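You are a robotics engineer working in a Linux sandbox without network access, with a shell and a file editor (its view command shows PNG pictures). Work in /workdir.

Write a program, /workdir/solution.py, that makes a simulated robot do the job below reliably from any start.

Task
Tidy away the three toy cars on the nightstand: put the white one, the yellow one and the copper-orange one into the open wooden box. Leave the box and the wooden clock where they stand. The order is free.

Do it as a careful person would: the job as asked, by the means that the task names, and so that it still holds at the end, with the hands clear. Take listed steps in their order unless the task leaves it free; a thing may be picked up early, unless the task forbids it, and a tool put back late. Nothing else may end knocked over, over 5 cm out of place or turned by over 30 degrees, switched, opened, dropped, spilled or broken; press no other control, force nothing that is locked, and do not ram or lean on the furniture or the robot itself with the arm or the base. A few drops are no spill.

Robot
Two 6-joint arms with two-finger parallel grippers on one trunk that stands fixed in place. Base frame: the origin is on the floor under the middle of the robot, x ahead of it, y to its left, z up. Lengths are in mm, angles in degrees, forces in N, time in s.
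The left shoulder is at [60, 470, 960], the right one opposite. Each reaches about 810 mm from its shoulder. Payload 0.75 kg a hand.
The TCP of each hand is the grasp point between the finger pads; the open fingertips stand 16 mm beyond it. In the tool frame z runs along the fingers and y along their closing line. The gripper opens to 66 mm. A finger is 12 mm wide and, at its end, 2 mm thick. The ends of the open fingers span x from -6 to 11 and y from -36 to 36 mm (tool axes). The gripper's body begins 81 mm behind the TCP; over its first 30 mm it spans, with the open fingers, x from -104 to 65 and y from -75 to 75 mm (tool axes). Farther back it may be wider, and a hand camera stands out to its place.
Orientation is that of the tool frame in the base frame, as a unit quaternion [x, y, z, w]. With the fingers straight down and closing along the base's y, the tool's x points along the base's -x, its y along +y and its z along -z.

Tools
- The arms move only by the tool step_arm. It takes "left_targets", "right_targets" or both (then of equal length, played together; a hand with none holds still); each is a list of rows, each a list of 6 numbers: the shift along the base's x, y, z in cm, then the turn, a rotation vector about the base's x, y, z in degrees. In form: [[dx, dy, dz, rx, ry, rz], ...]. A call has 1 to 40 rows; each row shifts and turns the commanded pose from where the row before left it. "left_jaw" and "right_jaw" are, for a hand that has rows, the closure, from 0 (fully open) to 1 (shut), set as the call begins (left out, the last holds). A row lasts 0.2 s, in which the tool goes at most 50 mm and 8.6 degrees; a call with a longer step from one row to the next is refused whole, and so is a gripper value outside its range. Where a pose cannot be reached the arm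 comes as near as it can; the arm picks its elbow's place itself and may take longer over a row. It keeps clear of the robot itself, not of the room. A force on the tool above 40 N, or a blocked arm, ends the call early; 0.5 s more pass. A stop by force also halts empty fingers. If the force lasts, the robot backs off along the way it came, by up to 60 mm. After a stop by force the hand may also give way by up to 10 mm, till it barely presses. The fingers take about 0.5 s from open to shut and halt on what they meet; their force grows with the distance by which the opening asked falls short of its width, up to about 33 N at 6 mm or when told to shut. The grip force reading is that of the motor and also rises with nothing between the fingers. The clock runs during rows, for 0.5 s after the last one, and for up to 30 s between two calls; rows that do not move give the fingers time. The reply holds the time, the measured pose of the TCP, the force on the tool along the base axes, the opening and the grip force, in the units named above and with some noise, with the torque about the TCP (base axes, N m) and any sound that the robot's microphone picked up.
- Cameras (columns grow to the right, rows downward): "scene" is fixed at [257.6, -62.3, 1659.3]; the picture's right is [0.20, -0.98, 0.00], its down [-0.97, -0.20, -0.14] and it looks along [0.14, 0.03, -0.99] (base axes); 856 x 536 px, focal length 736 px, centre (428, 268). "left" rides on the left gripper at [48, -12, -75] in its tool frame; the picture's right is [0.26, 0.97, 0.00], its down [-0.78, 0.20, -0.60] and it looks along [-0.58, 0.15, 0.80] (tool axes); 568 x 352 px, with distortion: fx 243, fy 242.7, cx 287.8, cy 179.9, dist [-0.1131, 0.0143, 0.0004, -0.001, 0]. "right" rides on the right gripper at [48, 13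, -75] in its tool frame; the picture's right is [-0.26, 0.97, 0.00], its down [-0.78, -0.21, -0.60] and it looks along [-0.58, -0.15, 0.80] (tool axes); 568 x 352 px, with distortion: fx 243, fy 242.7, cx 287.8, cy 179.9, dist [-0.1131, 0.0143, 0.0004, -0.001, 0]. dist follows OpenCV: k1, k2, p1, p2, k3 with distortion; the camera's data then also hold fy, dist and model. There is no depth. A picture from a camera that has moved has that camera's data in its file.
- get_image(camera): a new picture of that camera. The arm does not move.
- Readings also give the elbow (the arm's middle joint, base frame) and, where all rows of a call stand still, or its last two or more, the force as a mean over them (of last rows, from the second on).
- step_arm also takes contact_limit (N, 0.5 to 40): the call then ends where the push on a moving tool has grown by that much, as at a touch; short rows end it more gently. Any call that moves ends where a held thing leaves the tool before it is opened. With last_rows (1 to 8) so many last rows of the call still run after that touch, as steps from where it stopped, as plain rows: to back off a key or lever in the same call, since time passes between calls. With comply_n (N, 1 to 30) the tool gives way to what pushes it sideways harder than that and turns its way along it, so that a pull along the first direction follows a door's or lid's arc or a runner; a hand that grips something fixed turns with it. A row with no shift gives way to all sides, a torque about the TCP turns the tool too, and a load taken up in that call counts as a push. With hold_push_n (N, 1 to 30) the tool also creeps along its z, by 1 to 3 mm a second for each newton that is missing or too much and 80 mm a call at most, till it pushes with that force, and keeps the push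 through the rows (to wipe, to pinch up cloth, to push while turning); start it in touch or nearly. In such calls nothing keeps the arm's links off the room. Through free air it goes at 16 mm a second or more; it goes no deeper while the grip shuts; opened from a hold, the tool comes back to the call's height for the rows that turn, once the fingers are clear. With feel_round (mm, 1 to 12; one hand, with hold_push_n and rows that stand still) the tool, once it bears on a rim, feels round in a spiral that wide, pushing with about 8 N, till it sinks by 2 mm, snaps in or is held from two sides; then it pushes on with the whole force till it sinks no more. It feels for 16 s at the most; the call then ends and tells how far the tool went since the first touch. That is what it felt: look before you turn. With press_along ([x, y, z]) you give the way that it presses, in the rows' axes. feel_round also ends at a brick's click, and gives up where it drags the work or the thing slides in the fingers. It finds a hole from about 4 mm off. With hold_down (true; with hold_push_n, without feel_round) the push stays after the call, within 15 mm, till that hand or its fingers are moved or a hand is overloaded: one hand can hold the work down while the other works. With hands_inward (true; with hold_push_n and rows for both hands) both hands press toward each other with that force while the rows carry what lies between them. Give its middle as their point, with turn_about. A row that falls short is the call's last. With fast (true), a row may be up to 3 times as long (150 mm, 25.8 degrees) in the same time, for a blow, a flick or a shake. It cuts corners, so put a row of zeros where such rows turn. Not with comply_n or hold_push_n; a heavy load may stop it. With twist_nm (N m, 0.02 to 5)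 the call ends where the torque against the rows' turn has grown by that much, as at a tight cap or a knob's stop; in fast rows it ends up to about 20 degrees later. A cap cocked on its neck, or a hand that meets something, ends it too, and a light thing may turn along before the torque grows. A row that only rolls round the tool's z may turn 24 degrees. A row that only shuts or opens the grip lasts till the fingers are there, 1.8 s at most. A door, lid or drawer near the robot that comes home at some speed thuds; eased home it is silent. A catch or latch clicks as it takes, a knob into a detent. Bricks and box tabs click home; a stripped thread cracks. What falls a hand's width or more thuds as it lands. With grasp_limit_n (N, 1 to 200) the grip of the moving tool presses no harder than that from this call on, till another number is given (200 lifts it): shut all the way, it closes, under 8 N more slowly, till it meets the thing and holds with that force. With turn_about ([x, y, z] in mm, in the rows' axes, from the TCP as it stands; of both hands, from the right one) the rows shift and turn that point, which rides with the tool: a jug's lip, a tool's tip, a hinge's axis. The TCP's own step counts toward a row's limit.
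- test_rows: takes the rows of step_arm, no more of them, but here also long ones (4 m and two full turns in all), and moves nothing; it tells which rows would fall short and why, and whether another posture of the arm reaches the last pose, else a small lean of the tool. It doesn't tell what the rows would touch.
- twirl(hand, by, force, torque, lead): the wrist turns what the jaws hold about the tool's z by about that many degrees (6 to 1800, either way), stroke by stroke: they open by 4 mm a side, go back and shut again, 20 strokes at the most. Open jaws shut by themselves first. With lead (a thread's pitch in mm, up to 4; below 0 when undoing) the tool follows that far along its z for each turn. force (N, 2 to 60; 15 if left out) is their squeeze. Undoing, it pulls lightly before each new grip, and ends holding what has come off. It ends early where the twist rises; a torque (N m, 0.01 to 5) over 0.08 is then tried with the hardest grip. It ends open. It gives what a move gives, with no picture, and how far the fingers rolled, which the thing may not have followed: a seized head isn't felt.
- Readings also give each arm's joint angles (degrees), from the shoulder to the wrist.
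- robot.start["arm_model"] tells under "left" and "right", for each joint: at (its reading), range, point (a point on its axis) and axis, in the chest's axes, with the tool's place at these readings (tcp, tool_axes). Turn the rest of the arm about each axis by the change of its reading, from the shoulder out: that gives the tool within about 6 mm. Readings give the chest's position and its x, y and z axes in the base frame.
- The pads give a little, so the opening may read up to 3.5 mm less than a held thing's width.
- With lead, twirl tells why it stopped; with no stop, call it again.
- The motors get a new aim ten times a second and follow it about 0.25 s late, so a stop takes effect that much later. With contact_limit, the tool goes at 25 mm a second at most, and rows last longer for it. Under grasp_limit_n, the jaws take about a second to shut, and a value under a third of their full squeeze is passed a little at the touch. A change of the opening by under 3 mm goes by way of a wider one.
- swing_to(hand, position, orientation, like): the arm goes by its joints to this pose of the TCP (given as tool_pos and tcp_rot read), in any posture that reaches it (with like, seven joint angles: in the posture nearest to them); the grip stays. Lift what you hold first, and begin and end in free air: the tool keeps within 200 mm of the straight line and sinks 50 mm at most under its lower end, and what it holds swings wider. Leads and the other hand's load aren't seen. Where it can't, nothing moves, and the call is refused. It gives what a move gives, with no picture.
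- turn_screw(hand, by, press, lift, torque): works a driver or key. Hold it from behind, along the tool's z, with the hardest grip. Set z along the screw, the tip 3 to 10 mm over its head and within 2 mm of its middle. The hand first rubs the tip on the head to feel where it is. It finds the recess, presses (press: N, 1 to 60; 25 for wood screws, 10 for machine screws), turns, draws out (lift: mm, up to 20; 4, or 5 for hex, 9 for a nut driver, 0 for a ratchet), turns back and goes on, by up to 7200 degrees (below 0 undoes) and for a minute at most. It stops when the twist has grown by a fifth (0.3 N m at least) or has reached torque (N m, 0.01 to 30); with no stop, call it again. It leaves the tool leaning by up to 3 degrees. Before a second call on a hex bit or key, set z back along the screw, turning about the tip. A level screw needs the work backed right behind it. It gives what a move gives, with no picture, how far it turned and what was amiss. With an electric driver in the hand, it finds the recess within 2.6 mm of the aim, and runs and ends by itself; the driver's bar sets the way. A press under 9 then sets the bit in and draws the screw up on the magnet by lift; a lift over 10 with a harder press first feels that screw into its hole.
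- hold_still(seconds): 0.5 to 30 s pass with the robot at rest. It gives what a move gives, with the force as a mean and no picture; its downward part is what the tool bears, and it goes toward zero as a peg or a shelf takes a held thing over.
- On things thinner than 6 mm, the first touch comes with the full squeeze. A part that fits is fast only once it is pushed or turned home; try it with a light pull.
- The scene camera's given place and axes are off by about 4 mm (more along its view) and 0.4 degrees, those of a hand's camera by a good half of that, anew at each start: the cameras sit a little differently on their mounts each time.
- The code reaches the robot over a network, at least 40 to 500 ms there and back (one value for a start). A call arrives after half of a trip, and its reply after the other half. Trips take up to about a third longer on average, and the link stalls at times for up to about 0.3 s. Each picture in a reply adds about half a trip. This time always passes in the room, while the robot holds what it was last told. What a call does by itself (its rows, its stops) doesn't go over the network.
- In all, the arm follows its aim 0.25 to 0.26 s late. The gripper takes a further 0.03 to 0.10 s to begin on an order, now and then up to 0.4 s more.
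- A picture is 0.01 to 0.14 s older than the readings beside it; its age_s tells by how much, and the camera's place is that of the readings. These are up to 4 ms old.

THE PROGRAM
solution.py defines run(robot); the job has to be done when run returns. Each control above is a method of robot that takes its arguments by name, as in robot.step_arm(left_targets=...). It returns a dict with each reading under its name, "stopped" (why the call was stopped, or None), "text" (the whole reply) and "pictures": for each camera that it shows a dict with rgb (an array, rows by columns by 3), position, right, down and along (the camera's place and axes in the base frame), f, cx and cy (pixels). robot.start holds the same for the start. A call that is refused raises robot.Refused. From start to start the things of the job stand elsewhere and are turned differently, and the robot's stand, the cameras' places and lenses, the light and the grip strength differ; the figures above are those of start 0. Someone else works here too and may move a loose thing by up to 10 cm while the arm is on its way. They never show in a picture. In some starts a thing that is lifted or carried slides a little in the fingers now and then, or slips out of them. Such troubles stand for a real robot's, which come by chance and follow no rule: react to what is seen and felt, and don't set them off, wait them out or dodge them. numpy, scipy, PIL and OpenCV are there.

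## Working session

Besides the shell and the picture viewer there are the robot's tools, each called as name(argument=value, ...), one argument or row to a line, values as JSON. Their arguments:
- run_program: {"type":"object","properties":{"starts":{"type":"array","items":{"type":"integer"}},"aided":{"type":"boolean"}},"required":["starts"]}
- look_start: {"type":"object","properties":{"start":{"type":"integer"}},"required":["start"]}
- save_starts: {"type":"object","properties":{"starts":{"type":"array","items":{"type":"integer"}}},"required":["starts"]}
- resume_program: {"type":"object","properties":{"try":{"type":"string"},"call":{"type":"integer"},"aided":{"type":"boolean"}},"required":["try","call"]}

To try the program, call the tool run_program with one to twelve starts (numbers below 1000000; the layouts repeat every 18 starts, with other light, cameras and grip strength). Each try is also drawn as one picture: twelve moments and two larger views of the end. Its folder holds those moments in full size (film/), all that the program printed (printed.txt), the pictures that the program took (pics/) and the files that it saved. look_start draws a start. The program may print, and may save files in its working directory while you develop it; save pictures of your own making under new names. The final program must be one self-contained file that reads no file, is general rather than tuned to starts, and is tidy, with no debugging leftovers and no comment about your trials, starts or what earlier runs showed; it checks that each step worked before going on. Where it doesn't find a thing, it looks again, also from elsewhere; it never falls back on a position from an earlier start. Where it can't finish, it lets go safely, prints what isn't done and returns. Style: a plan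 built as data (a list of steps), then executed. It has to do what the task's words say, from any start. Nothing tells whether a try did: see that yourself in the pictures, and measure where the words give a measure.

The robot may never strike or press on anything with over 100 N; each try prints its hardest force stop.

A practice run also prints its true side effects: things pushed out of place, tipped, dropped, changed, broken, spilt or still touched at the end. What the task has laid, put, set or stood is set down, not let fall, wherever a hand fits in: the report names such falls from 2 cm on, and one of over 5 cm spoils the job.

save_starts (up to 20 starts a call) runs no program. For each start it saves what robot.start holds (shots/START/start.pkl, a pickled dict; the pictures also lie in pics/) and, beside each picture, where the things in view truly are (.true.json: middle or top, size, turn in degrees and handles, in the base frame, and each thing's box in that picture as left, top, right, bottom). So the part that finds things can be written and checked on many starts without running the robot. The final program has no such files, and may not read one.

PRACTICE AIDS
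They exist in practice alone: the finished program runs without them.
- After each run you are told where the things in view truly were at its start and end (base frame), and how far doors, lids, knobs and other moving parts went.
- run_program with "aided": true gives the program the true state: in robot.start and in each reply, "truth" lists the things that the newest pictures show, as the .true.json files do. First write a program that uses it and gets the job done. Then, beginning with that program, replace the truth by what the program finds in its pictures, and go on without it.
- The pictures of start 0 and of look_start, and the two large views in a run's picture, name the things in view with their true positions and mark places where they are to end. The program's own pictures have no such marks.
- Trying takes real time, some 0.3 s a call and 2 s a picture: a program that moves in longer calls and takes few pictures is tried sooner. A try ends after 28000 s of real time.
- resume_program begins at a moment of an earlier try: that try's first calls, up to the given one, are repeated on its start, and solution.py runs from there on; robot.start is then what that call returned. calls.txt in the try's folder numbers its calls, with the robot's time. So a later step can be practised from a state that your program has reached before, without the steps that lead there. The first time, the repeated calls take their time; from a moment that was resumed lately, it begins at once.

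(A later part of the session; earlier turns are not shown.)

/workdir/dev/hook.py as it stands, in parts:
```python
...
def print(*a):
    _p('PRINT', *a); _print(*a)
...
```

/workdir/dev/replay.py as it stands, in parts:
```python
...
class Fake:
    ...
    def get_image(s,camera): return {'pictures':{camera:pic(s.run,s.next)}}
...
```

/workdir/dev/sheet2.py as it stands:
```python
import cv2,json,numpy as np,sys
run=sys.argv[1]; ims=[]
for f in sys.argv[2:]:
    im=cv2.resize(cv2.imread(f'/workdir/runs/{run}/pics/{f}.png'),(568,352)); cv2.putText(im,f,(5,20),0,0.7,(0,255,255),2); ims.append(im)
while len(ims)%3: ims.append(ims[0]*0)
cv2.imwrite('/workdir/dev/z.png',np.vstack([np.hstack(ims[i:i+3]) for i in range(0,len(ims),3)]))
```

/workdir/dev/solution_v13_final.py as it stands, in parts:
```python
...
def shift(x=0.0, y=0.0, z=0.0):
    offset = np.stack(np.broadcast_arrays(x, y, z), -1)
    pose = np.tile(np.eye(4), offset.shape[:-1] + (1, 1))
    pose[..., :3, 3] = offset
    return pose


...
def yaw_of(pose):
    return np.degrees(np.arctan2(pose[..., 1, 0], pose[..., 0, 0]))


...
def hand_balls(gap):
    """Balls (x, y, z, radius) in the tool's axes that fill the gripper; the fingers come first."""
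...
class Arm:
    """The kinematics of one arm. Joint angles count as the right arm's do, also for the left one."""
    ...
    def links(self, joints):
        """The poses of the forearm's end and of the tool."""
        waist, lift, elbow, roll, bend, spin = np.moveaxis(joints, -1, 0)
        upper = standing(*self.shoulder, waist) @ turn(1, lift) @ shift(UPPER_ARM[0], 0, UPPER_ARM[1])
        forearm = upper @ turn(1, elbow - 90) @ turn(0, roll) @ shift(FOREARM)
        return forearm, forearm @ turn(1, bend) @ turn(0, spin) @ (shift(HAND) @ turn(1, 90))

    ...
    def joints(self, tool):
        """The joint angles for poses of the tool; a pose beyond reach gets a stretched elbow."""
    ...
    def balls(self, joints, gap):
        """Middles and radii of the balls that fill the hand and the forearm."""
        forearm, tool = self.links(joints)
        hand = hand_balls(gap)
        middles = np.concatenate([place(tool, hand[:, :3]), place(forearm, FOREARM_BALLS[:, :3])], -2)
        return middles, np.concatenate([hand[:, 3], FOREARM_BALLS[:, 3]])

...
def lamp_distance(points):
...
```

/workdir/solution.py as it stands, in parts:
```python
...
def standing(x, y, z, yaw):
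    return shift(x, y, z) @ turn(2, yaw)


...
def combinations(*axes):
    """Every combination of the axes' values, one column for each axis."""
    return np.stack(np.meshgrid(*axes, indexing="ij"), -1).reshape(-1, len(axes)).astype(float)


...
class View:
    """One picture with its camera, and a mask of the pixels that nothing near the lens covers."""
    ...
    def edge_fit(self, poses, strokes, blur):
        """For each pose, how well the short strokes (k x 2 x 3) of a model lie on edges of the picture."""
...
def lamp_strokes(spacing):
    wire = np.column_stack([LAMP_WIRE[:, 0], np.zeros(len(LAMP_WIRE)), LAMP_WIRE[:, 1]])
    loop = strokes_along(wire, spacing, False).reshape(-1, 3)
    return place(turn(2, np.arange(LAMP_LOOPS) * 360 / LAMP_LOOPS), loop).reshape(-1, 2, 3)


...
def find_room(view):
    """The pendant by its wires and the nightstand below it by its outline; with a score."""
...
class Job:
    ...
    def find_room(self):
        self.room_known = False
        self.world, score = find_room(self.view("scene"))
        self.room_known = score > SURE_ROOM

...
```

```bash
cd /workdir; sed -n 1560,1950p solution.py
```

```text
            if score > CLEAR_CAR:
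                world.cars[name] = pose

    # -- looking

    def find_room(self):
        self.room_known = False
        self.world, score = find_room(self.view("scene"))
        self.room_known = score > SURE_ROOM

    def park(self, hand):
        """Draw an arm in beside its shoulder, where it hides little of the nightstand."""
        outward = np.sign(hand.arm.shoulder[1])
        postures = combinations(outward * np.arange(-20, 41, 10), (-15, -30), [125], [0], [75], (-90, 0, 90))
        middles, radii = hand.arm.balls(postures, OPEN)
        eye = np.array(self.robot.start["pictures"]["scene"]["position"])
        shadows = eye + (middles - eye) * ((eye[2] - TOP) / (eye[2] - middles[..., 2:]))
        hiding = expit((2 * radii - block_distance(local(self.world.stand, shadows), STAND)) / 15).mean(1)
        ways = detour(postures, hand.aim)
        best = np.argmin(5 * self.space(hand).risk(postures, OPEN) + hiding + 2e-5 * ways)
        if ways[best] > 40:
            self.travel(hand, hand.arm.tool(postures[best]), insist=True)
        hand.goal = hand.refuge = None

    def look(self):
        """Find what the scene camera shows, and note where it cannot see."""
        if not self.room_known:
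            self.find_room()
        if not self.room_known:
            raise Hitch("the nightstand is not to be seen")
        world, view = self.world, self.view("scene")
        self.clock_views[:1] = [view]
        missing = self.spot(view, {"box", "clock", *PAINTS})
        self.charted = {name: pose for name, pose in {"box": world.box, **world.cars}.items() if name not in missing}
        self.missing = missing - self.done - (set() if world.clock is None else {"clock"})
        points = world.parked(world.on_stand(20, -10), 0)[:, :3, 3]
        shown = view.read(blurred(view.clear, 12 * view.scale(points[0])), view.pixels(points))
        need = 1.1 - shown * world.shows(view.eye, points)
        for name in self.missing & set(world.cars):
            need += 3 * (length(points - world.cars[name][:3, 3]) < 60)
            if name not in world.boxed_cars():
                del world.cars[name]
        self.unseen = points, need

    def watch_box(self):
        """See from above that the box has not been moved while an arm was on its way."""
        pose, score = find_box(self.view("scene"), self.world)
        if score > SURE_BOX and apart(pose, self.world.box) > STRAYED:
            self.world.move_box(pose)
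            raise Hitch("the box has been moved")

    def forget_mirages(self):
        self.mirages = []

    def peek(self, hand, tool):
        """Search for the missing things with a hand's camera."""
        hand.set_gap(OPEN)
        self.travel(hand, tool)
        view = self.view(hand.name)
        self.clock_views += [view] if "clock" in self.missing else []
        self.missing = self.spot(view, self.missing)

    # -- taking a car

    def reach(self, hand, move):
        hand.goal = move.grip
        hand.set_gap(move.hold.gap)
        self.travel(hand, move.grip @ shift(0, 0, -STANDOFF))
        hand.refuge = hand.tool

    def choose_grip(self, hand, move):
        """Look at the car, and choose the grip anew for where it is seen."""
        pose = self.sight(hand, move.car)
        tools, tilts, costs = grips(self.space(hand, move.car), pose, move.hold)
        costs += pitch_cost(tilts - move.rest.tilts) + 0.003 * detour(*map(hand.arm.joints, (tools, move.grip)))
        if costs.min() > min(move.cost + 0.8, TOO_COSTLY):
            raise Hitch(f"the {hand.name} hand has no good grip on the {move.car} car")
        move.tilt, move.grip = tilts[costs.argmin()], tools[costs.argmin()]

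    def close_in(self, hand, move):
        """Come near the car, and correct until the camera shows it in line with the fingers."""
        self.travel(hand, move.grip @ shift(0, 0, -NEAR), landing=True)
        for _ in range(3):
            hand.settle(move.grip @ shift(0, 0, -NEAR), 2.5)
            before = self.world.cars[move.car]
            pose = facing(self.sight(hand, move.car), before)
            if apart(pose, before) > 12 or abs(wrap(yaw_of(pose) - yaw_of(before))) > 12:
                raise Hitch(f"the {move.car} car has moved")
            move.grip = pose @ inverse(before) @ move.grip
            if np.all(np.abs(local(move.grip, hand.tool[:3, 3])[:2]) < 5):
                return
        raise Hitch(f"the {hand.name} hand does not come to rest over the {move.car} car")

    def grip(self, hand, move):
        """Feel down for the nightstand with the car between the fingers, and shut them."""
        pose, above = self.world.cars[move.car], shift(0, 0, 13) @ move.grip
        for _ in range(2):
            hand.settle(above, 2.0)
            hand.touch(24, nearest=11)
            off_middle = (hand.tool - move.grip)[:3, 3] @ pose[:3, 0]
            if abs(off_middle) < 4.5:
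                break
            above = shift(*-pose[:3, 0] * off_middle / 2) @ above
        if hand.tool[2, 3] - move.grip[2, 3] > 11:
            raise Hitch(f"the {hand.name} hand met something above the {move.car} car")
        hand.set_gap(0.0)
        if hand.gap < THINNEST_HOLD:
            raise Hitch(f"the {hand.name} hand did not get hold of the {move.car} car")
        self.charted.pop(move.car, None)
        hand.car = move.car
        hand.load = facing(load_at(move.tilt) @ shift(move.hold.overhang, 0, -1), inverse(move.grip) @ pose)
        hand.way_back = replace(move, rest=Rests(pose, move.grip, move.grip @ shift(0, 0, -STANDOFF), move.tilt, 0.0))

    def check_grip(self, hand):
        """A car that is held by a wheel or an end would swing. If the gap is odd, look, and let go of such a car."""
        if abs(hand.gap - DOORS_GAP) < 1.6:
            return
        seen = self.sight_load(hand, self.view(hand.name), (-25, 0, 25))
        central = seen and abs(tilt_and_offset(hand.load)[1][0, 3]) < 9
        if not central and self.doubted_grips.count(hand.car) < 3:
            self.doubted_grips.append(hand.car)
            hand.car = hand.load = None
            hand.set_gap(PICK_GAP)
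            raise Hitch(f"the {hand.name} hand got a poor grip on the {self.doubted_grips[-1]} car")

    def lift(self, hand):
        """Raise the car a little. If it slides in the fingers, it goes straight back down."""
        name, gap = hand.car, hand.gap
        self.done.discard(name)
        self.unsettled.add(name)
        hand.rise()
        if abs(hand.gap - gap) > 4:
            self.lower(hand)
            self.let_go(hand)
            raise Hitch(f"the {name} car slid in the fingers")

    # -- leaving a car

    def draw(self, hand, move, load, spot, height):
        """Take a car straight over the nightstand to a spot, with the hand higher by so much."""
        stages = towing(hand.tool, load, spot, height)
        if self.space(hand, move.car).rate(stages[1:], hand.gap, load) > move.cost + 0.5:
            raise Hitch(f"there is no clear way to tow the {move.car} car")
        hand.way_back = hand.refuge = None
        self.tows.append(move.car)
        hand.follow(hand.arm.joints(np.array([hand.tool, *stages])), 5.0)
        hand.refuge = hand.tool @ shift(0, 0, -STANDOFF)

    def tow(self, hand, move):
        """Draw a held car just above the nightstand, and lower it."""
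        self.draw(hand, move, hand.load, move.rest.spots, TOW_HEIGHT)
        self.lower(hand)

    def roll(self, hand, move):
        """Feel down for the roof of a car, press on it lightly, and roll the car along."""
        pose = self.world.cars[move.car]
        spot = pose @ shift(local(pose, move.rest.spots[:3, 3])[0])
        hand.settle(shift(0, 0, 13) @ move.grip, 2.0)
        if not hand.touch(24, nearest=7) or abs(hand.tool[2, 3] - move.grip[2, 3]) > 11:
            raise Hitch(f"the {hand.name} hand did not meet the roof of the {move.car} car")
        self.charted.pop(move.car, None)
        self.draw(hand, move, inverse(hand.tool) @ pose, spot, -ROOF_PRESS)
        self.world.cars[move.car] = spot
        self.withdraw(hand, move.car)

    def carry(self, hand, move):
        hand.goal, hand.refuge = move.rest.tools, None
        self.travel(hand, move.rest.hovers)
        hand.refuge = hand.tool

    def check_load(self, hand):
        self.sight_load(hand, self.view(hand.name))

    def choose_place(self, hand, move):
        """Look at the held car and into the box, and choose the place anew for what is seen."""
        for _ in range(3):
            view = self.view(hand.name)
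            self.sight_load(hand, view)
            self.sight_box(hand, view)
            tilt, offset = tilt_and_offset(hand.load)
            rests = box_rests(self.spaces(hand.car), self.cars_to_come(hand.car), offset)[hand.name]
            detours = detour(hand.arm.joints(rests.hovers), hand.aim)
            costs = rests.costs_after(tilt) + 0.001 * detours
            if costs.min(initial=np.inf) > min(move.cost + 0.8, TOO_COSTLY):
                break
            move.rest = rests[costs.argmin()]
            self.carry(hand, move)
            if detours[costs.argmin()] < 150:
                return
        raise Hitch(f"the {hand.name} hand finds no good place in the box")

    def set_down(self, hand, move):
        """Lower the car until it touches."""
        wheels = place(move.rest.tools @ hand.load, combinations((-30, 30), (-14, 14), [-CAR[2]]))
        landed = shift(0, 0, max(footing(move.rest.spots)[2] - wheels[:, 2].min(), 0)) @ move.rest.tools
        self.travel(hand, shift(0, 0, 13) @ landed, landing=True)
        hand.settle(shift(0, 0, 13) @ landed, 3.0)
        if not hand.touch(32) or hand.tool[2, 3] - landed[2, 3] > 14:
            raise Hitch(f"the {hand.car} car did not come to stand where it should")
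        self.unsettled.discard(hand.car)

    def lower(self, hand):
        """Lower the car straight down onto whatever is below it."""
        hand.touch(hand.tool[2, 3] - TOP)

    def let_go(self, hand):
        name, pose, hand.car, hand.load = hand.car, hand.tool @ hand.load, None, None
        self.world.cars[name] = self.world.parked(pose[:3, 3], yaw_of(pose))
        hand.set_gap(max(RELEASE_GAP, hand.gap + 10))
        self.withdraw(hand, name)

    def withdraw(self, hand, name):
        """Rise off a car, and go back to where the hand has room."""
        hand.rise()
        if hand.refuge is not None:
            self.travel(hand, hand.refuge, name, landing=True, insist=True)

    def confirm(self, hand, move):
        """See that the car stands where it was set down; if that is out of view, the next look has to show it."""
        if hand.own_view.sees(local(hand.tool, place(self.world.cars[move.car], CAR_BALLS[:, :3]))).all():
            self.sight(hand, move.car)

    def draw_back(self, hand):
        """After trouble: give up the hand's goal, and go back to where it last had room."""
        goal, refuge, hand.goal, hand.refuge = hand.goal, hand.refuge, None, None
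        if goal is not None:
            hand.failures.append(hand.arm.joints(goal))
        if refuge is not None:
            if not hand.car:
                hand.set_gap(np.clip(RELEASE_GAP, hand.gap, hand.gap + 12))
            self.travel(hand, refuge, landing=True, insist=True)


# ---------------------------------------------------------------- the plans

MOST_PLANS, MOST_HITCHES, MOST_RECOVERIES, MOST_ROUTED = 45, 14, 5, 8


def viewpoint(space, own_view, points, need):
    """The clear pose of the tool from which its camera shows most of what is needed, and which points it shows."""
    low, high = (-STAND[0] - 40, -STAND[1], 90, -180, -45, -20), (STAND[0], STAND[1], 260, 180, 45, 20)
    x, y, z, yaw, tilt, roll = np.random.default_rng(0).uniform(low, high, (4000, 6)).T
    tools = space.world.stand @ standing(x, y, z, yaw) @ turn(0, roll) @ turn(1, -tilt) @ FINGERS_DOWN
    inner = cv2.erode(own_view.clear, np.ones((41, 41)), borderValue=0)
    best = None, np.zeros(len(points), bool), 0.0
    for tool in tools[space.rate([tools], OPEN) < 0.04][:400]:
        eye, seen = (tool @ own_view.pose)[:3, 3], local(tool, points)
        shown = (own_view.read(inner, own_view.pixels(seen)) > 0.5) & own_view.sees(seen)
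        shown &= (length(points - eye) < 400) & (unit(eye - points)[:, 2] > 0.55)
        if shown @ need > best[-1]:
            shown &= space.world.shows(eye, points)
            best = surest([best, (tool, shown, shown @ need)])
    return best


def search_plan(job):
    """The steps of one look from elsewhere; none if no such look would show much that is new."""
    points, need = job.unseen
    hand, tool, shown, gain = surest([(hand, *viewpoint(job.space(hand), hand.own_view, points, need))
                                      for hand in job.hands.values()])
    need[shown] = 0
    return [(Job.peek, hand, tool), (Job.park, hand)] if gain > 2 else []


def route_cost(job, move):
    """What the routes to the car and onward with it add to the cost of a move."""
    hand = job.hands[move.hand]
    standoff, lifted, hover = hand.arm.joints(np.array([move.grip @ shift(0, 0, -STANDOFF),
                                                        shift(0, 0, LIFT) @ move.grip, move.rest.hovers]))
    risks = [job.space(hand).route(hand.aim, standoff, move.hold.gap)[1]]
    if move.lifted:
        risks.append(job.space(hand, move.car).route(lifted, hover, REST_GAP, load_at(move.tilt))[1])
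    return sum(4 * max(risk - CALM_ROUTE, 0) ** 2 if risk <= RISKY_ROUTE else np.inf for risk in risks)


def cheapest(job, moves, best=None):
    """Of these moves and the best one so far, the cheapest with its routes; None if all are too costly.

    Towing a car costs the more, the oftener it has been towed.
    """
    for move in sorted(filter(None, moves), key=cost_of)[:MOST_ROUTED]:
        move.cost += 0 if move.lifted else RELAY_COST * job.tows.count(move.car) ** 2
        if move.cost < min(cost_of(best) - 0.05, TOO_COSTLY):
            move.cost += route_cost(job, move)
            best = move if move.cost < min(cost_of(best), TOO_COSTLY) else best
    return best


def best_move(job, cars):
    """The best move of one of these cars, straight to its place in the box or by way of a handier one, or None."""
    world = job.world
    in_box = box_rests(job.spaces(*cars), job.cars_to_come(cars[0]))
    relays = (relays_in_box if cars[0] in world.boxed_cars() else relays_on_stand)(job.spaces(*cars), in_box)
    takes = [(job.space(hand, car), car, name) for name, hand in job.hands.items() for car in cars]
    best = cheapest(job, [move for space, car, hand in takes
                          for move in carries(space, car, [in_box[hand], relays[hand]])])
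    for holds in ([FIRM], PINCHES, [ROOF]):
        limit = min(cost_of(best) - 0.05, TOO_COSTLY)
        best = cheapest(job, [move for space, car, hand in takes if holds[0] is not ROOF or not world.rolls[car]
                              for move in tows(space, car, relays[hand], holds, limit)], best)
    return best


def choose_move(job):
    """The next move, or None. A car that has slipped into the box comes first: it has yet to be set down."""
    fallen = [[car] for car in sorted(job.done & job.unsettled)]
    loose = [car for car in job.world.cars if car not in job.world.boxed_cars()]
    moves = (best_move(job, cars) for cars in (*fallen, loose) if cars and job.world.box is not None)
    return next(filter(None, moves), None)


def move_plan(job):
    """The steps that move one car; none if no car is left that can be moved."""
    move = choose_move(job)
    if move is None:
        return []
    hand = job.hands[move.hand]
    boxing = job.world.in_box(move.rest.spots[:3, 3])
    approach = [(Job.reach, hand, move),
                (Job.watch_box,),
                (Job.choose_grip, hand, move),
                (Job.close_in, hand, move)]
    carry = [(Job.grip, hand, move),
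             (Job.check_grip, hand),
             (Job.lift, hand),
             (Job.carry, hand, move),
             (Job.choose_place, hand, move) if boxing else (Job.check_load, hand),
             (Job.set_down, hand, move),
             (Job.let_go, hand)]
    tow = [(Job.grip, hand, move),
           (Job.tow, hand, move),
           (Job.let_go, hand)]
    roll = [(Job.roll, hand, move)]
    leave = [(Job.confirm, hand, move),
             (Job.park, hand),
             (Job.look,)]
    return approach + (carry if move.lifted else roll if move.hold is ROOF else tow) + leave


def next_plan(job):
    """Search for what is missing, or else move a car, or else give dismissed sightings another chance."""
    second_chance = [(Job.forget_mirages,), (Job.look,)] if job.missing and job.mirages else []
    return (search_plan(job) if job.missing else []) or move_plan(job) or second_chance


def recovery_plan(job, attempt):
    """The steps back to empty, parked hands. A held car goes back where it was taken, or failing that straight down."""
    plan = [(Job.draw_back, hand) for hand in job.hands.values()]
    for hand in (hand for hand in job.hands.values() if hand.car):
        if attempt <= 2 and hand.way_back:
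            plan += [(Job.carry, hand, hand.way_back), (Job.check_load, hand), (Job.set_down, hand, hand.way_back)]
        elif attempt < MOST_RECOVERIES:
            plan += [(Job.lower, hand)]
        plan += [(Job.let_go, hand)]
    return plan + [(Job.park, hand) for hand in job.hands.values()] + [(Job.look,)]


def execute(job, plan):
    """Take the steps of a plan in their order; tells whether all of them worked."""
    try:
        for action, *arguments in plan:
            action(job, *arguments)
    except (Hitch, job.robot.Refused) as hitch:
        print(f"Trouble: {hitch}")
        return False
    return True


def recover(job):
    """Get back to a safe state after a step has failed; tells whether that worked."""
    return any(execute(job, recovery_plan(job, attempt)) for attempt in range(1, MOST_RECOVERIES + 1))


def run(robot):
    job = Job(robot)
    plan = [(Job.find_room,), *[(Job.park, hand) for hand in job.hands.values()], (Job.find_room,), (Job.look,)]
    hitches = 0
    for _ in range(MOST_PLANS):
        if not execute(job, plan):
            hitches += 1
            if not recover(job) or hitches >= MOST_HITCHES:
                break
        plan = next_plan(job)
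        if not plan:
            break
    undone = [f"Not done: the {name} car " + ("fell into the box." if name in job.done else "is not seen in the box.")
              for name in PAINTS if name not in job.done - job.unsettled]
    print("\n".join(undone) or "All three cars are set down in the box.")
```

```bash
cd /workdir; cat > dev/lampmove.py <<'E'
import sys,glob,json,cv2,numpy as np
sys.path.insert(0,'/workdir')
import solution as S
def load(p):
    d=json.load(open(p[:-4]+'.json')); d['rgb']=cv2.imread(p)[...,::-1].copy(); return S.View(d)
for run in sys.argv[1:]:
    fs=sorted(glob.glob(f'/workdir/runs/{run}/pics/*_scene.png'))
    w,sc=S.find_room(load(fs[2]))
    wires=S.lamp_strokes(25); out=[]
    for f in fs[2:]:
        v=load(f)
        g=S.combinations(np.arange(-24,25,3),np.arange(-24,25,3),np.arange(-8,9,1))
        poses=w.lamp@S.standing(g[:,0],g[:,1],0,g[:,2])
        sc=v.edge_fit(poses,wires,1.2); b=g[sc.argmax()]
        out.append(f"{f.split('/')[-1][:3]}:{b[0]:.0f},{b[1]:.0f},{b[2]:.0f}" if np.abs(b).max()>0 else '.')
    print(run,' '.join(out),flush=True)
E
nproc; ls -d runs/043_start* | xargs -n1 basename | xargs -P 4 -n 3 timeout 550 python dev/lampmove.py; sed -n 100,130p runs/043_start313/calls.txt | tr '\n' ';'
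```

```text
2
043_start312 . . . . . . . . . . . .
043_start315 . . . . . . . . . . . .
043_start318 . . . . . . . . . . . . . . . . . . . .
043_start321 . . . . . . . . . . . . . . . . . . . .
043_start313 . . . . . . . . . . . . . 307:6,9,-5 312:6,9,-5 365:6,9,-5
043_start322 . . . . . . . . . 218:0,-3,1 . .
043_start316 . . . . . . . . . . . . . . . . . . . . . . . .
043_start319 . . . . . . . . . . . . . . . . . . . .
043_start314 . . . . . . . . . . . . . . . .
043_start317 . . . . . . . . . . . . . .
043_start323 . . . . . . . . . . . . . . . . . . . .
043_start320 . . . . . . . . . . . . . . . . . 327:0,-3,0 341:0,-3,0 . . .
100 234.2 s get_image;101 235.3 s get_image;102 237.8 s step_arm;103 238.0 s get_image;104 240.2 s step_arm;105 241.2 s step_arm;106 242.1 s step_arm;107 243.0 s step_arm;108 244.0 s step_arm;109 244.9 s step_arm;110 245.8 s step_arm;111 246.7 s step_arm;112 247.6 s step_arm;113 249.3 s step_arm;114 251.1 s step_arm;115 254.9 s step_arm;116 256.4 s hold_still;117 259.6 s step_arm;118 261.9 s step_arm;119 262.1 s get_image;120 274.2 s step_arm;121 278.2 s step_arm;122 281.4 s step_arm;123 281.6 s get_image;124 285.4 s step_arm;125 287.5 s step_arm;126 296.0 s step_arm;127 299.4 s step_arm;128 301.9 s step_arm;129 302.1 s get_image;130 303.3 s get_image;
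```

```bash
cd /workdir; sed -n 219,270p runs/043_start313/calls.txt | tr '\n' ';'; python dev/sheet2.py 043_start313 274_right 277_right 284_right; cat > solution.py <<'E'
def run(robot):
    r = robot.get_image(camera="scene")
    for t in r["truth"]:
        if "pendant" in str(t): print(t)
    print({k: v for k, v in robot.start.items() if k.startswith("right")})
E
```

```text
219 497.2 s get_image;220 498.2 s get_image;221 501.2 s step_arm;222 501.4 s get_image;223 504.0 s step_arm;224 504.9 s step_arm;225 505.8 s step_arm;226 506.8 s step_arm;227 507.7 s step_arm;228 508.6 s step_arm;229 509.5 s step_arm;230 511.2 s step_arm;231 512.8 s step_arm;232 516.9 s step_arm;233 520.4 s step_arm;234 523.7 s step_arm;235 527.0 s step_arm;236 530.4 s step_arm;237 530.6 s get_image;238 535.6 s step_arm;239 538.4 s step_arm;240 538.6 s get_image;241 541.8 s step_arm;242 546.0 s step_arm;243 549.4 s step_arm;244 552.7 s step_arm;245 556.0 s step_arm;246 556.2 s get_image;247 558.3 s step_arm;248 559.2 s step_arm;249 560.2 s step_arm;250 561.1 s step_arm;251 562.0 s step_arm;252 563.0 s step_arm;253 563.9 s step_arm;254 564.8 s step_arm;255 565.7 s step_arm;256 566.6 s step_arm;257 567.6 s step_arm;258 568.5 s step_arm;259 569.6 s step_arm;260 570.5 s step_arm;261 571.4 s step_arm;262 573.2 s step_arm;263 574.7 s step_arm;264 576.2 s step_arm;265 580.1 s step_arm;266 583.3 s step_arm;267 586.4 s step_arm;268 586.7 s get_image;269 603.7 s step_arm;270 607.1 s step_arm;
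```

View /workdir/dev/z.png

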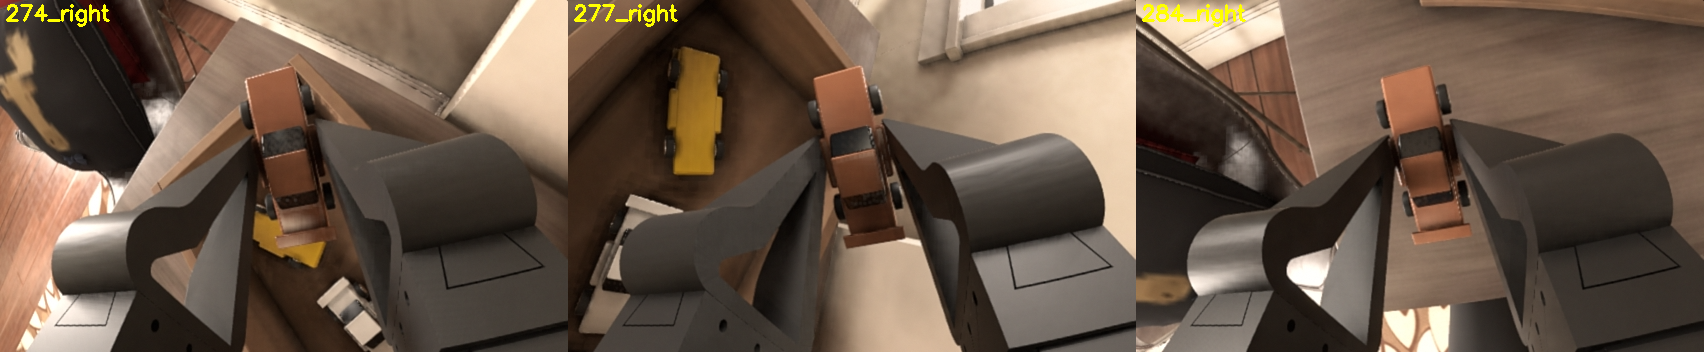

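resume_program(
  try="043_start313",
  call=237,
  aided=true,
)

```text
start 313: the program ran to its end; ended at 531 s after 1 calls; force stops 0; side effects: car copper is still touched; pendant is still touched; picture: runs/044_start313/film.png
truly, at the start (base frame, mm): toy car middle [354.0, -84.0, 703.0], turned 108.0 degrees; wooden box middle [514.0, -128.0, 724.0], turned -16.0 degrees; toy car middle [518.0, 57.0, 703.0], turned -61.0 degrees; toy car middle [521.0, -307.0, 703.0], turned -161.0 degrees; cage pendant middle [470.0, -130.0, 1248.0], turned -90.0 degrees; front wheel middle [347.0, -64.0, 697.0], turned to 0.0 degrees (shut 0.0, open 360.0); rear wheel middle [361.0, -104.0, 697.0], turned to 0.0 degrees (shut 0.0, open 360.0); rear wheel middle [508.0, 75.0, 697.0], turned to -0.0 degrees (shut 0.0, open 360.0); front wheel middle [528.0, 39.0, 697.0], turned to -0.0 degrees (shut 0.0, open 360.0); wooden clock middle [616.0, -340.0, 791.0], turned -90.0 degrees; front wheel middle [501.0, -314.0, 697.0], turned to 0.0 degrees (shut 0.0, open 360.0); rear wheel middle [541.0, -300.0, 697.0], turned to 0.0 degrees (shut 0.0, open 360.0)
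truly, at the end (base frame, mm): toy car middle [493.0, -177.0, 711.0], turned -97.0 degrees; wooden box middle [514.0, -128.0, 724.0], turned -16.0 degrees; toy car middle [554.0, -91.0, 796.0], turned 45.0 degrees; toy car middle [502.0, -87.0, 707.0], turned -74.0 degrees; rear wheel middle [541.0, -103.0, 782.0], turned to 4.9 degrees (shut 0.0, open 360.0); front wheel middle [568.0, -75.0, 799.0], turned to 13.2 degrees (shut 0.0, open 360.0); front wheel middle [508.0, -108.0, 712.0], turned to 12.7 degrees (shut 0.0, open 360.0); rear wheel middle [496.0, -67.0, 713.0], turned to -6.3 degrees (shut 0.0, open 360.0); rear wheel middle [496.0, -157.0, 705.0], turned to -6.1 degrees (shut 0.0, open 360.0); front wheel middle [491.0, -198.0, 705.0], turned to -3.4 degrees (shut 0.0, open 360.0); wooden clock middle [616.0, -340.0, 791.0], turned -90.0 degrees; cage pendant middle [474.0, -121.0, 1248.0], turned -95.0 degrees
truly, parts that move: front wheel turns from 0 (shut) to 360 (open) degrees: 0 at the start, 0 to 0 on the way, 0 at the end; rear wheel turns from 0 (shut) to 360 (open) degrees: 0 at the start, -0.1 to 0 on the way, -0.1 at the end; rear wheel turns from 0 (shut) to 360 (open) degrees: -0 at the start, -0 to -0 on the way, -0 at the end; front wheel turns from 0 (shut) to 360 (open) degrees: -0 at the start, -0 to -0 on the way, -0 at the end; front wheel turns from 0 (shut) to 360 (open) degrees: 0 at the start, 0 to 0 on the way, 0 at the end; rear wheel turns from 0 (shut) to 360 (open) degrees: 0 at the start, 0 to 0 on the way, 0 at the end; front wheel turns from 0 (shut) to 360 (open) degrees: 0 at the start, -3.4 to 0 on the way, -3.4 at the end; front wheel turns from 0 (shut) to 360 (open) degrees: -0 at the start, -0 to -0 on the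 way, -0 at the end
{'name': 'cage pendant', 'centre': [473.0, -121.0, 1248.0], 'size': [311.0, 312.0, 483.0], 'yaw': -95.0, 'tilt': 0, 'foot_top_z': [1005.0, 1491.0]}
{'right_tool_pos': [547.6, -89.5, 798.4], 'right_tcp_rot': [0.843, 0.364, 0.333, -0.215], 'right_force': [-11.8, -8.7, 7.4], 'right_wrist_torque': [0.21, 0.29, 0.27], 'right_finger_gap': 26.6, 'right_grip_force': 31.0, 'right_joint angles': [32.5, 45.0, 0.0, 85.4, 73.4, 17.8, 100.1], 'right_elbow': [276.0, -332.8, 1130.3]}
```

resume_program(
  try="043_start313",
  call=240,
  aided=true,
)

```text
start 313: the program ran to its end; ended at 539 s after 1 calls; force stops 0; side effects: car copper is still touched; picture: runs/045_start313/film.png
truly, at the start (base frame, mm): toy car middle [354.0, -84.0, 703.0], turned 108.0 degrees; wooden box middle [514.0, -128.0, 724.0], turned -16.0 degrees; toy car middle [518.0, 57.0, 703.0], turned -61.0 degrees; toy car middle [521.0, -307.0, 703.0], turned -161.0 degrees; cage pendant middle [470.0, -130.0, 1248.0], turned -90.0 degrees; front wheel middle [347.0, -64.0, 697.0], turned to 0.0 degrees (shut 0.0, open 360.0); rear wheel middle [361.0, -104.0, 697.0], turned to 0.0 degrees (shut 0.0, open 360.0); rear wheel middle [508.0, 75.0, 697.0], turned to -0.0 degrees (shut 0.0, open 360.0); front wheel middle [528.0, 39.0, 697.0], turned to -0.0 degrees (shut 0.0, open 360.0); wooden clock middle [616.0, -340.0, 791.0], turned -90.0 degrees; front wheel middle [501.0, -314.0, 697.0], turned to 0.0 degrees (shut 0.0, open 360.0); rear wheel middle [541.0, -300.0, 697.0], turned to 0.0 degrees (shut 0.0, open 360.0)
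truly, at the end (base frame, mm): toy car middle [493.0, -177.0, 711.0], turned -97.0 degrees; wooden box middle [514.0, -128.0, 724.0], turned -16.0 degrees; toy car middle [549.0, -103.0, 799.0], turned 124.0 degrees; toy car middle [502.0, -87.0, 707.0], turned -74.0 degrees; rear wheel middle [565.0, -118.0, 796.0], turned to 4.9 degrees (shut 0.0, open 360.0); front wheel middle [541.0, -83.0, 795.0], turned to 13.2 degrees (shut 0.0, open 360.0); front wheel middle [508.0, -108.0, 712.0], turned to 12.7 degrees (shut 0.0, open 360.0); rear wheel middle [496.0, -67.0, 713.0], turned to -6.3 degrees (shut 0.0, open 360.0); rear wheel middle [496.0, -157.0, 705.0], turned to -6.1 degrees (shut 0.0, open 360.0); front wheel middle [491.0, -198.0, 705.0], turned to -3.4 degrees (shut 0.0, open 360.0); wooden clock middle [616.0, -340.0, 791.0], turned -90.0 degrees; cage pendant middle [474.0, -121.0, 1248.0], turned -95.0 degrees
truly, parts that move: front wheel turns from 0 (shut) to 360 (open) degrees: 0 at the start, 0 to 0 on the way, 0 at the end; rear wheel turns from 0 (shut) to 360 (open) degrees: 0 at the start, 0 to 0 on the way, 0 at the end; rear wheel turns from 0 (shut) to 360 (open) degrees: -0 at the start, -0 to -0 on the way, -0 at the end; front wheel turns from 0 (shut) to 360 (open) degrees: -0 at the start, -0 to -0 on the way, -0 at the end; front wheel turns from 0 (shut) to 360 (open) degrees: 0 at the start, 0 to 0 on the way, 0 at the end; rear wheel turns from 0 (shut) to 360 (open) degrees: 0 at the start, 0 to 0 on the way, 0 at the end; rear wheel turns from 0 (shut) to 360 (open) degrees: 4.9 at the start, 4.9 to 4.9 on the way, 4.9 at the end; front wheel turns from 0 (shut) to 360 (open) degrees: 13.2 at the start, 13.2 to 13.2 on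 the way, 13.2 at the end
{'name': 'cage pendant', 'centre': [474.0, -121.0, 1248.0], 'size': [311.0, 312.0, 483.0], 'yaw': -95.0, 'tilt': 0, 'foot_top_z': [1005.0, 1491.0]}
{'right_tool_pos': [540.7, -101.0, 800.7], 'right_tcp_rot': [0.318, 0.831, 0.454, 0.053], 'right_force': [-11.4, -7.0, 7.8], 'right_wrist_torque': [0.18, 0.08, 0.33], 'right_finger_gap': 26.6, 'right_grip_force': 31.0, 'right_joint angles': [29.0, 44.8, 0.0, 90.7, 99.6, 26.9, -17.6], 'right_elbow': [284.0, -346.8, 1131.3]}
```

```bash
cd /workdir; cp dev/solution_v13_final.py solution.py; cat > dev/lc.py <<'E'
import sys,glob,json,cv2,pickle,numpy as np
sys.path.insert(0,'/workdir')
import solution as S
from scipy.spatial.transform import Rotation
def load(p):
    d=json.load(open(p[:-4]+'.json')); d['rgb']=cv2.imread(p)[...,::-1].copy(); return S.View(d)
w,sc=S.find_room(load('/workdir/runs/043_start313/pics/007_scene.png'))
print('lamp seen',w.lamp[:3,3],S.yaw_of(w.lamp),'stand',w.stand[:3,3])
st=pickle.load(open(sorted(glob.glob('/workdir/shots/*/start.pkl'))[0],'rb'))
arm=S.Arm('right',st); print(arm.mount)
for pos,q in (([547.6,-89.5,798.4],[0.843,0.364,0.333,-0.215]),([540.7,-101.0,800.7],[0.318,0.831,0.454,0.053])):
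    T=S.shift(*pos); T[:3,:3]=Rotation.from_quat(q).as_matrix()
    j=arm.joints(T); m,r=arm.balls(j,26.6)
    print(j.round(1),'wrist',arm.links(j)[0][:3,3].round())
    for name,L in (('true0',(470,-130)),('moved',(474,-121)),('seen',w.lamp[:2,3])):
        d=S.lamp_distance(m-[*L,0])-r
        o=np.argsort(d)[:5]; print(name,[(int(i),round(d[i],1),m[i].round().tolist()) for i in o], len(S.hand_balls(20)))
E
python dev/lc.py
```

```text
lamp seen [ 4.69231376e+02 -1.34855006e+02  6.59191573e-02] 16.19763255135891 stand [ 459.38702941 -187.66525922  690.60095942]
[  60.  -469.8  959.9]
[ 32.5  45.   85.5  73.   17.8 100.6] wrist [ 467. -210.  935.]
true0 [(46, np.float64(-12.7), [426.0, -229.0, 999.0]), (44, np.float64(11.5), [449.0, -217.0, 968.0]), (48, np.float64(20.5), [387.0, -261.0, 1016.0]), (47, np.float64(26.7), [411.0, -253.0, 969.0]), (45, np.float64(31.2), [440.0, -232.0, 949.0])] 42
moved [(46, np.float64(-3.7), [426.0, -229.0, 999.0]), (44, np.float64(11.5), [449.0, -217.0, 968.0]), (48, np.float64(29.4), [387.0, -261.0, 1016.0]), (45, np.float64(33.6), [440.0, -232.0, 949.0]), (47, np.float64(34.3), [411.0, -253.0, 969.0])] 42
seen [(46, np.float64(-16.5), [426.0, -229.0, 999.0]), (44, np.float64(11.5), [449.0, -217.0, 968.0]), (48, np.float64(16.3), [387.0, -261.0, 1016.0]), (47, np.float64(23.3), [411.0, -253.0, 969.0]), (45, np.float64(30.6), [440.0, -232.0, 949.0])] 42
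[ 29.   44.7  90.8  99.7  27.  -17.5] wrist [ 465. -245.  917.]
true0 [(46, np.float64(22.9), [433.0, -266.0, 984.0]), (44, np.float64(35.0), [453.0, -254.0, 951.0]), (48, np.float64(44.1), [389.0, -287.0, 1006.0]), (47, np.float64(51.8), [406.0, -274.0, 957.0]), (45, np.float64(54.9), [435.0, -259.0, 933.0])] 42
moved [(46, np.float64(31.8), [433.0, -266.0, 984.0]), (44, np.float64(40.0), [453.0, -254.0, 951.0]), (48, np.float64(53.2), [389.0, -287.0, 1006.0]), (47, np.float64(59.7), [406.0, -274.0, 957.0]), (45, np.float64(59.8), [435.0, -259.0, 933.0])] 42
seen [(46, np.float64(18.5), [433.0, -266.0, 984.0]), (44, np.float64(32.9), [453.0, -254.0, 951.0]), (48, np.float64(39.9), [389.0, -287.0, 1006.0]), (47, np.float64(48.1), [406.0, -274.0, 957.0]), (45, np.float64(52.8), [435.0, -259.0, 933.0])] 42
```

View /workdir/runs/044_start313/film.png

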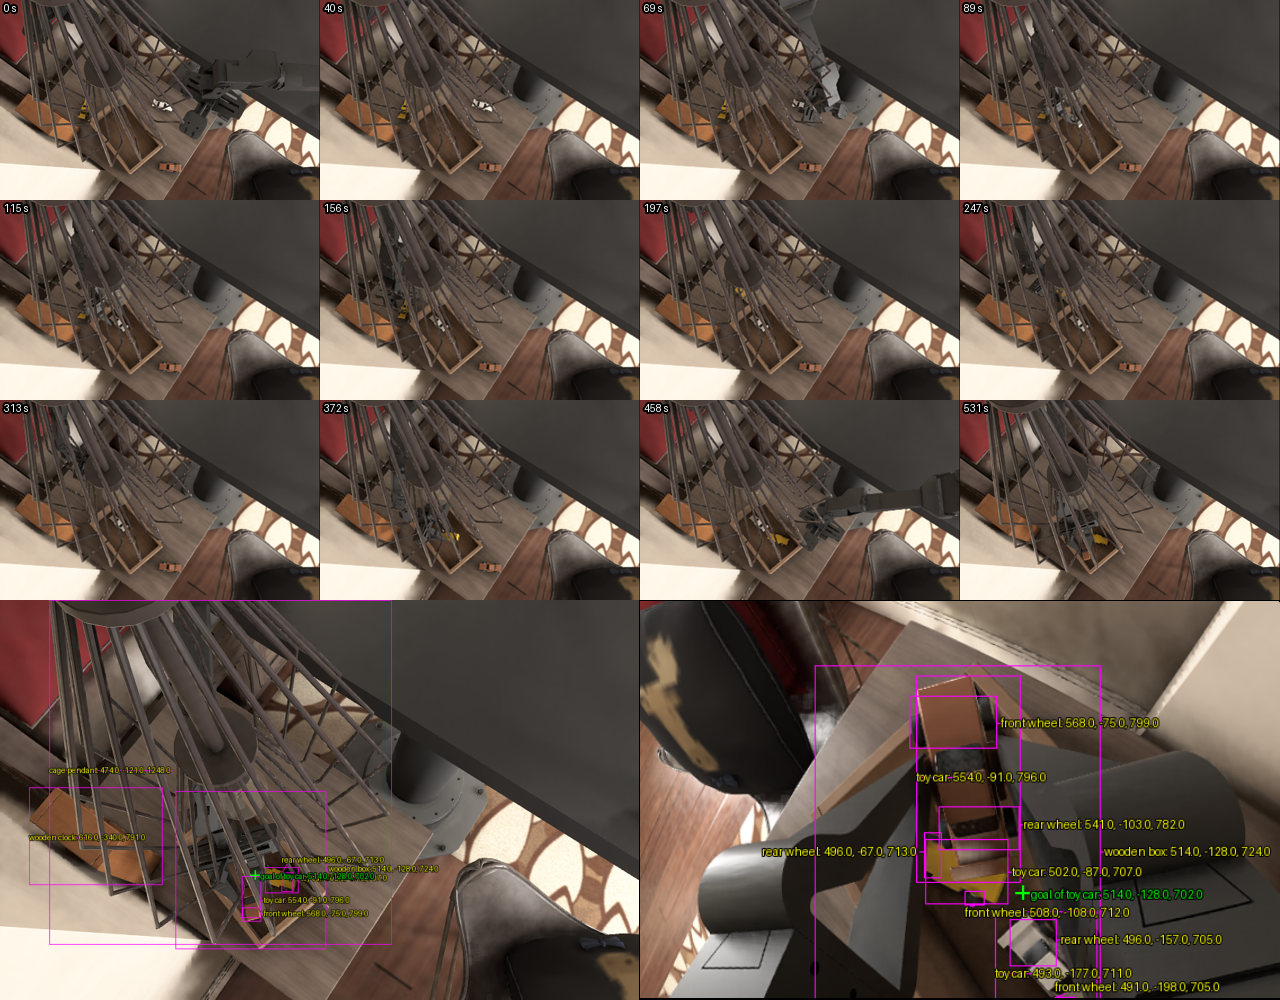

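```bash
cd /workdir; sed -n 438,512p solution.py; ls dev/*.py | xargs -n1 basename | tr '\n' ' '; cat dev/ed.py; cat dev/build.sh; grep -n "def ball_risk" parts/*.py
```

```text
@dataclass
class World:
    """Where the things are. A thing that has not been found is None; such a car is left out."""
    lamp: np.ndarray
    stand: np.ndarray
    box: np.ndarray = None
    clock: np.ndarray = None
    cars: dict = field(default_factory=dict)
    rolls: dict = field(default_factory=dict)       # how far each car has rolled over from its pose

    def in_box(self, points):
        if self.box is None:
            return np.zeros(points.shape[:-1], bool)
        return block_distance(local(self.box, points)[..., :2], BOX_INSIDE) < 0

    def ground(self, points):
        """The height of what a car at these points would stand on."""
        return TOP + BOX_FLOOR * self.in_box(points)

    def parked(self, points, yaw):
        """The poses of a car that stands at these points."""
        return standing(points[..., 0], points[..., 1], self.ground(points) + CAR[2], yaw)

    def move_box(self, pose):
        """Note a new pose of the box; the cars in it go along."""
        if self.box is not None:
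            pose = facing(pose, self.box)
            self.cars |= {name: pose @ inverse(self.box) @ self.cars[name] for name in self.boxed_cars()}
        self.box = pose

    def boxed_cars(self):
        return [name for name, pose in self.cars.items() if self.in_box(pose[:3, 3])]

    def on_stand(self, step, rim):
        """A grid of points on the nightstand, which reaches beyond its edges by rim."""
        flat = combinations(*[np.arange(-half - rim, half + rim, step) for half in STAND], [0])
        return place(self.stand, flat)

    def shows(self, eye, points):
        """Which of these points neither the box nor the clock hides from this eye."""
        shown = np.ones(len(points), bool)
        for pose, solids in ((self.box, BOX_SOLIDS[:4]), (self.clock, [centred_block(CLOCK + 8)])):
            if pose is not None:
                rays = local(pose, points) - local(pose, eye)
                shown &= cast(solids, local(pose, eye), unit(rays))[0] > length(rays) - 6
        return shown


def best_of(poses, scores, count, spacing):
    """The best poses, no two of them within spacing of each other."""
    scores, chosen = scores.copy(), []
    while len(chosen) < count and scores.max() > -np.inf:
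        chosen.append(poses[scores.argmax()])
        scores[apart(poses, chosen[-1]) < spacing] = -np.inf
    return chosen


def surest(fits):
    """Of several fits, each of which ends in its score, the best."""
    return max(fits, key=lambda fit: fit[-1])


def nudged(pose, x, y, z, yaw, pitch=0.0, roll=0.0):
    return pose @ shift(x, y, z) @ turn(2, yaw) @ turn(1, pitch) @ turn(0, roll)


def settle(view, pose, strokes, spread, blurs, count=96, pull=0.0):
    """Fit a thing's strokes to the edges near this pose; blurs are in mm."""
    for blur in blurs:
        pixels = blur * view.scale(pose[:3, 3])
        row, score = maximise(lambda rows: view.edge_fit(nudged(pose, *rows.T), strokes, pixels), spread, count, pull)
        pose, spread = nudged(pose, *row), np.multiply(spread, 0.4)
    return pose, score
a1.py a10.py a11.py a12.py a2.py a3.py a4.py a5.py a6.py a7.py a8.py a9.py cal.py carfit.py cols.py common.py e1.py ed.py exp2.py exp_close.py exphead.py fallen.py feas.py fing.py forceroll.py forcetow.py hook.py kin.py lag.py lampfit.py lampfit2.py lampmove.py lc.py lib.py mkscene.py o.py pics.py probe.py probe2.py replay.py sheet.py sheet2.py sol_v4.py solution_v12_final.py solution_v13_final.py summ.py t1.py t2.py t3.py t305.py t4.py tbox.py tbox2.py tbox3.py tbox4.py tboxev.py tcal.py tcal2.py tcal3.py tcalls.py tcar.py tcars.py tclock.py tclock2.py tconf.py tcover.py tdrop.py tfaint.py tfall.py tflip.py tgaps.py tgrip.py tgrip2.py tgrip3.py tinbox.py tload.py tload2.py tlook.py tmoves.py tnear.py toff.py tplan.py troll.py troom.py tscene.py tshade.py tshade2.py tside.py tsight.py tslide.py tslipgap.py ttouch.py ttow.py ttow2.py ttow3.py twatch.py vroom.py def sub(f,a,b):
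    f='/workdir/parts/'+f+'.py' if '.' not in f else f
    s=open(f).read(); assert s.count(a)==1,(f,a,s.count(a)); open(f,'w').write(s.replace(a,b))
def between(f,a,z,b):
    f='/workdir/parts/'+f+'.py' if '.' not in f else f
    s=open(f).read(); assert s.count(a)==1,(f,a,s.count(a)); i=s.index(a); j=s.index(z,i+1); open(f,'w').write(s[:i]+b+s[j:])
#!/bin/bash
# build.sh [dev]: concatenate the parts; with "dev" the logging hook is appended
cd /workdir; python - "$@" <<'PY'
import glob,sys
s='\n\n\n'.join(open(f).read().strip('\n') for f in sorted(glob.glob('parts/p*.py')))+'\n'
for extra in sys.argv[1:]: s+=open('dev/'+('hook' if extra=='dev' else extra)+'.py').read()
open('solution.py','w').write(s); compile(s,'solution.py','exec'); print(len(s.splitlines()),'lines')
PY
parts/p5.py:59:    def ball_risk(self, middles, radii, airborne, caution=1.0):
```

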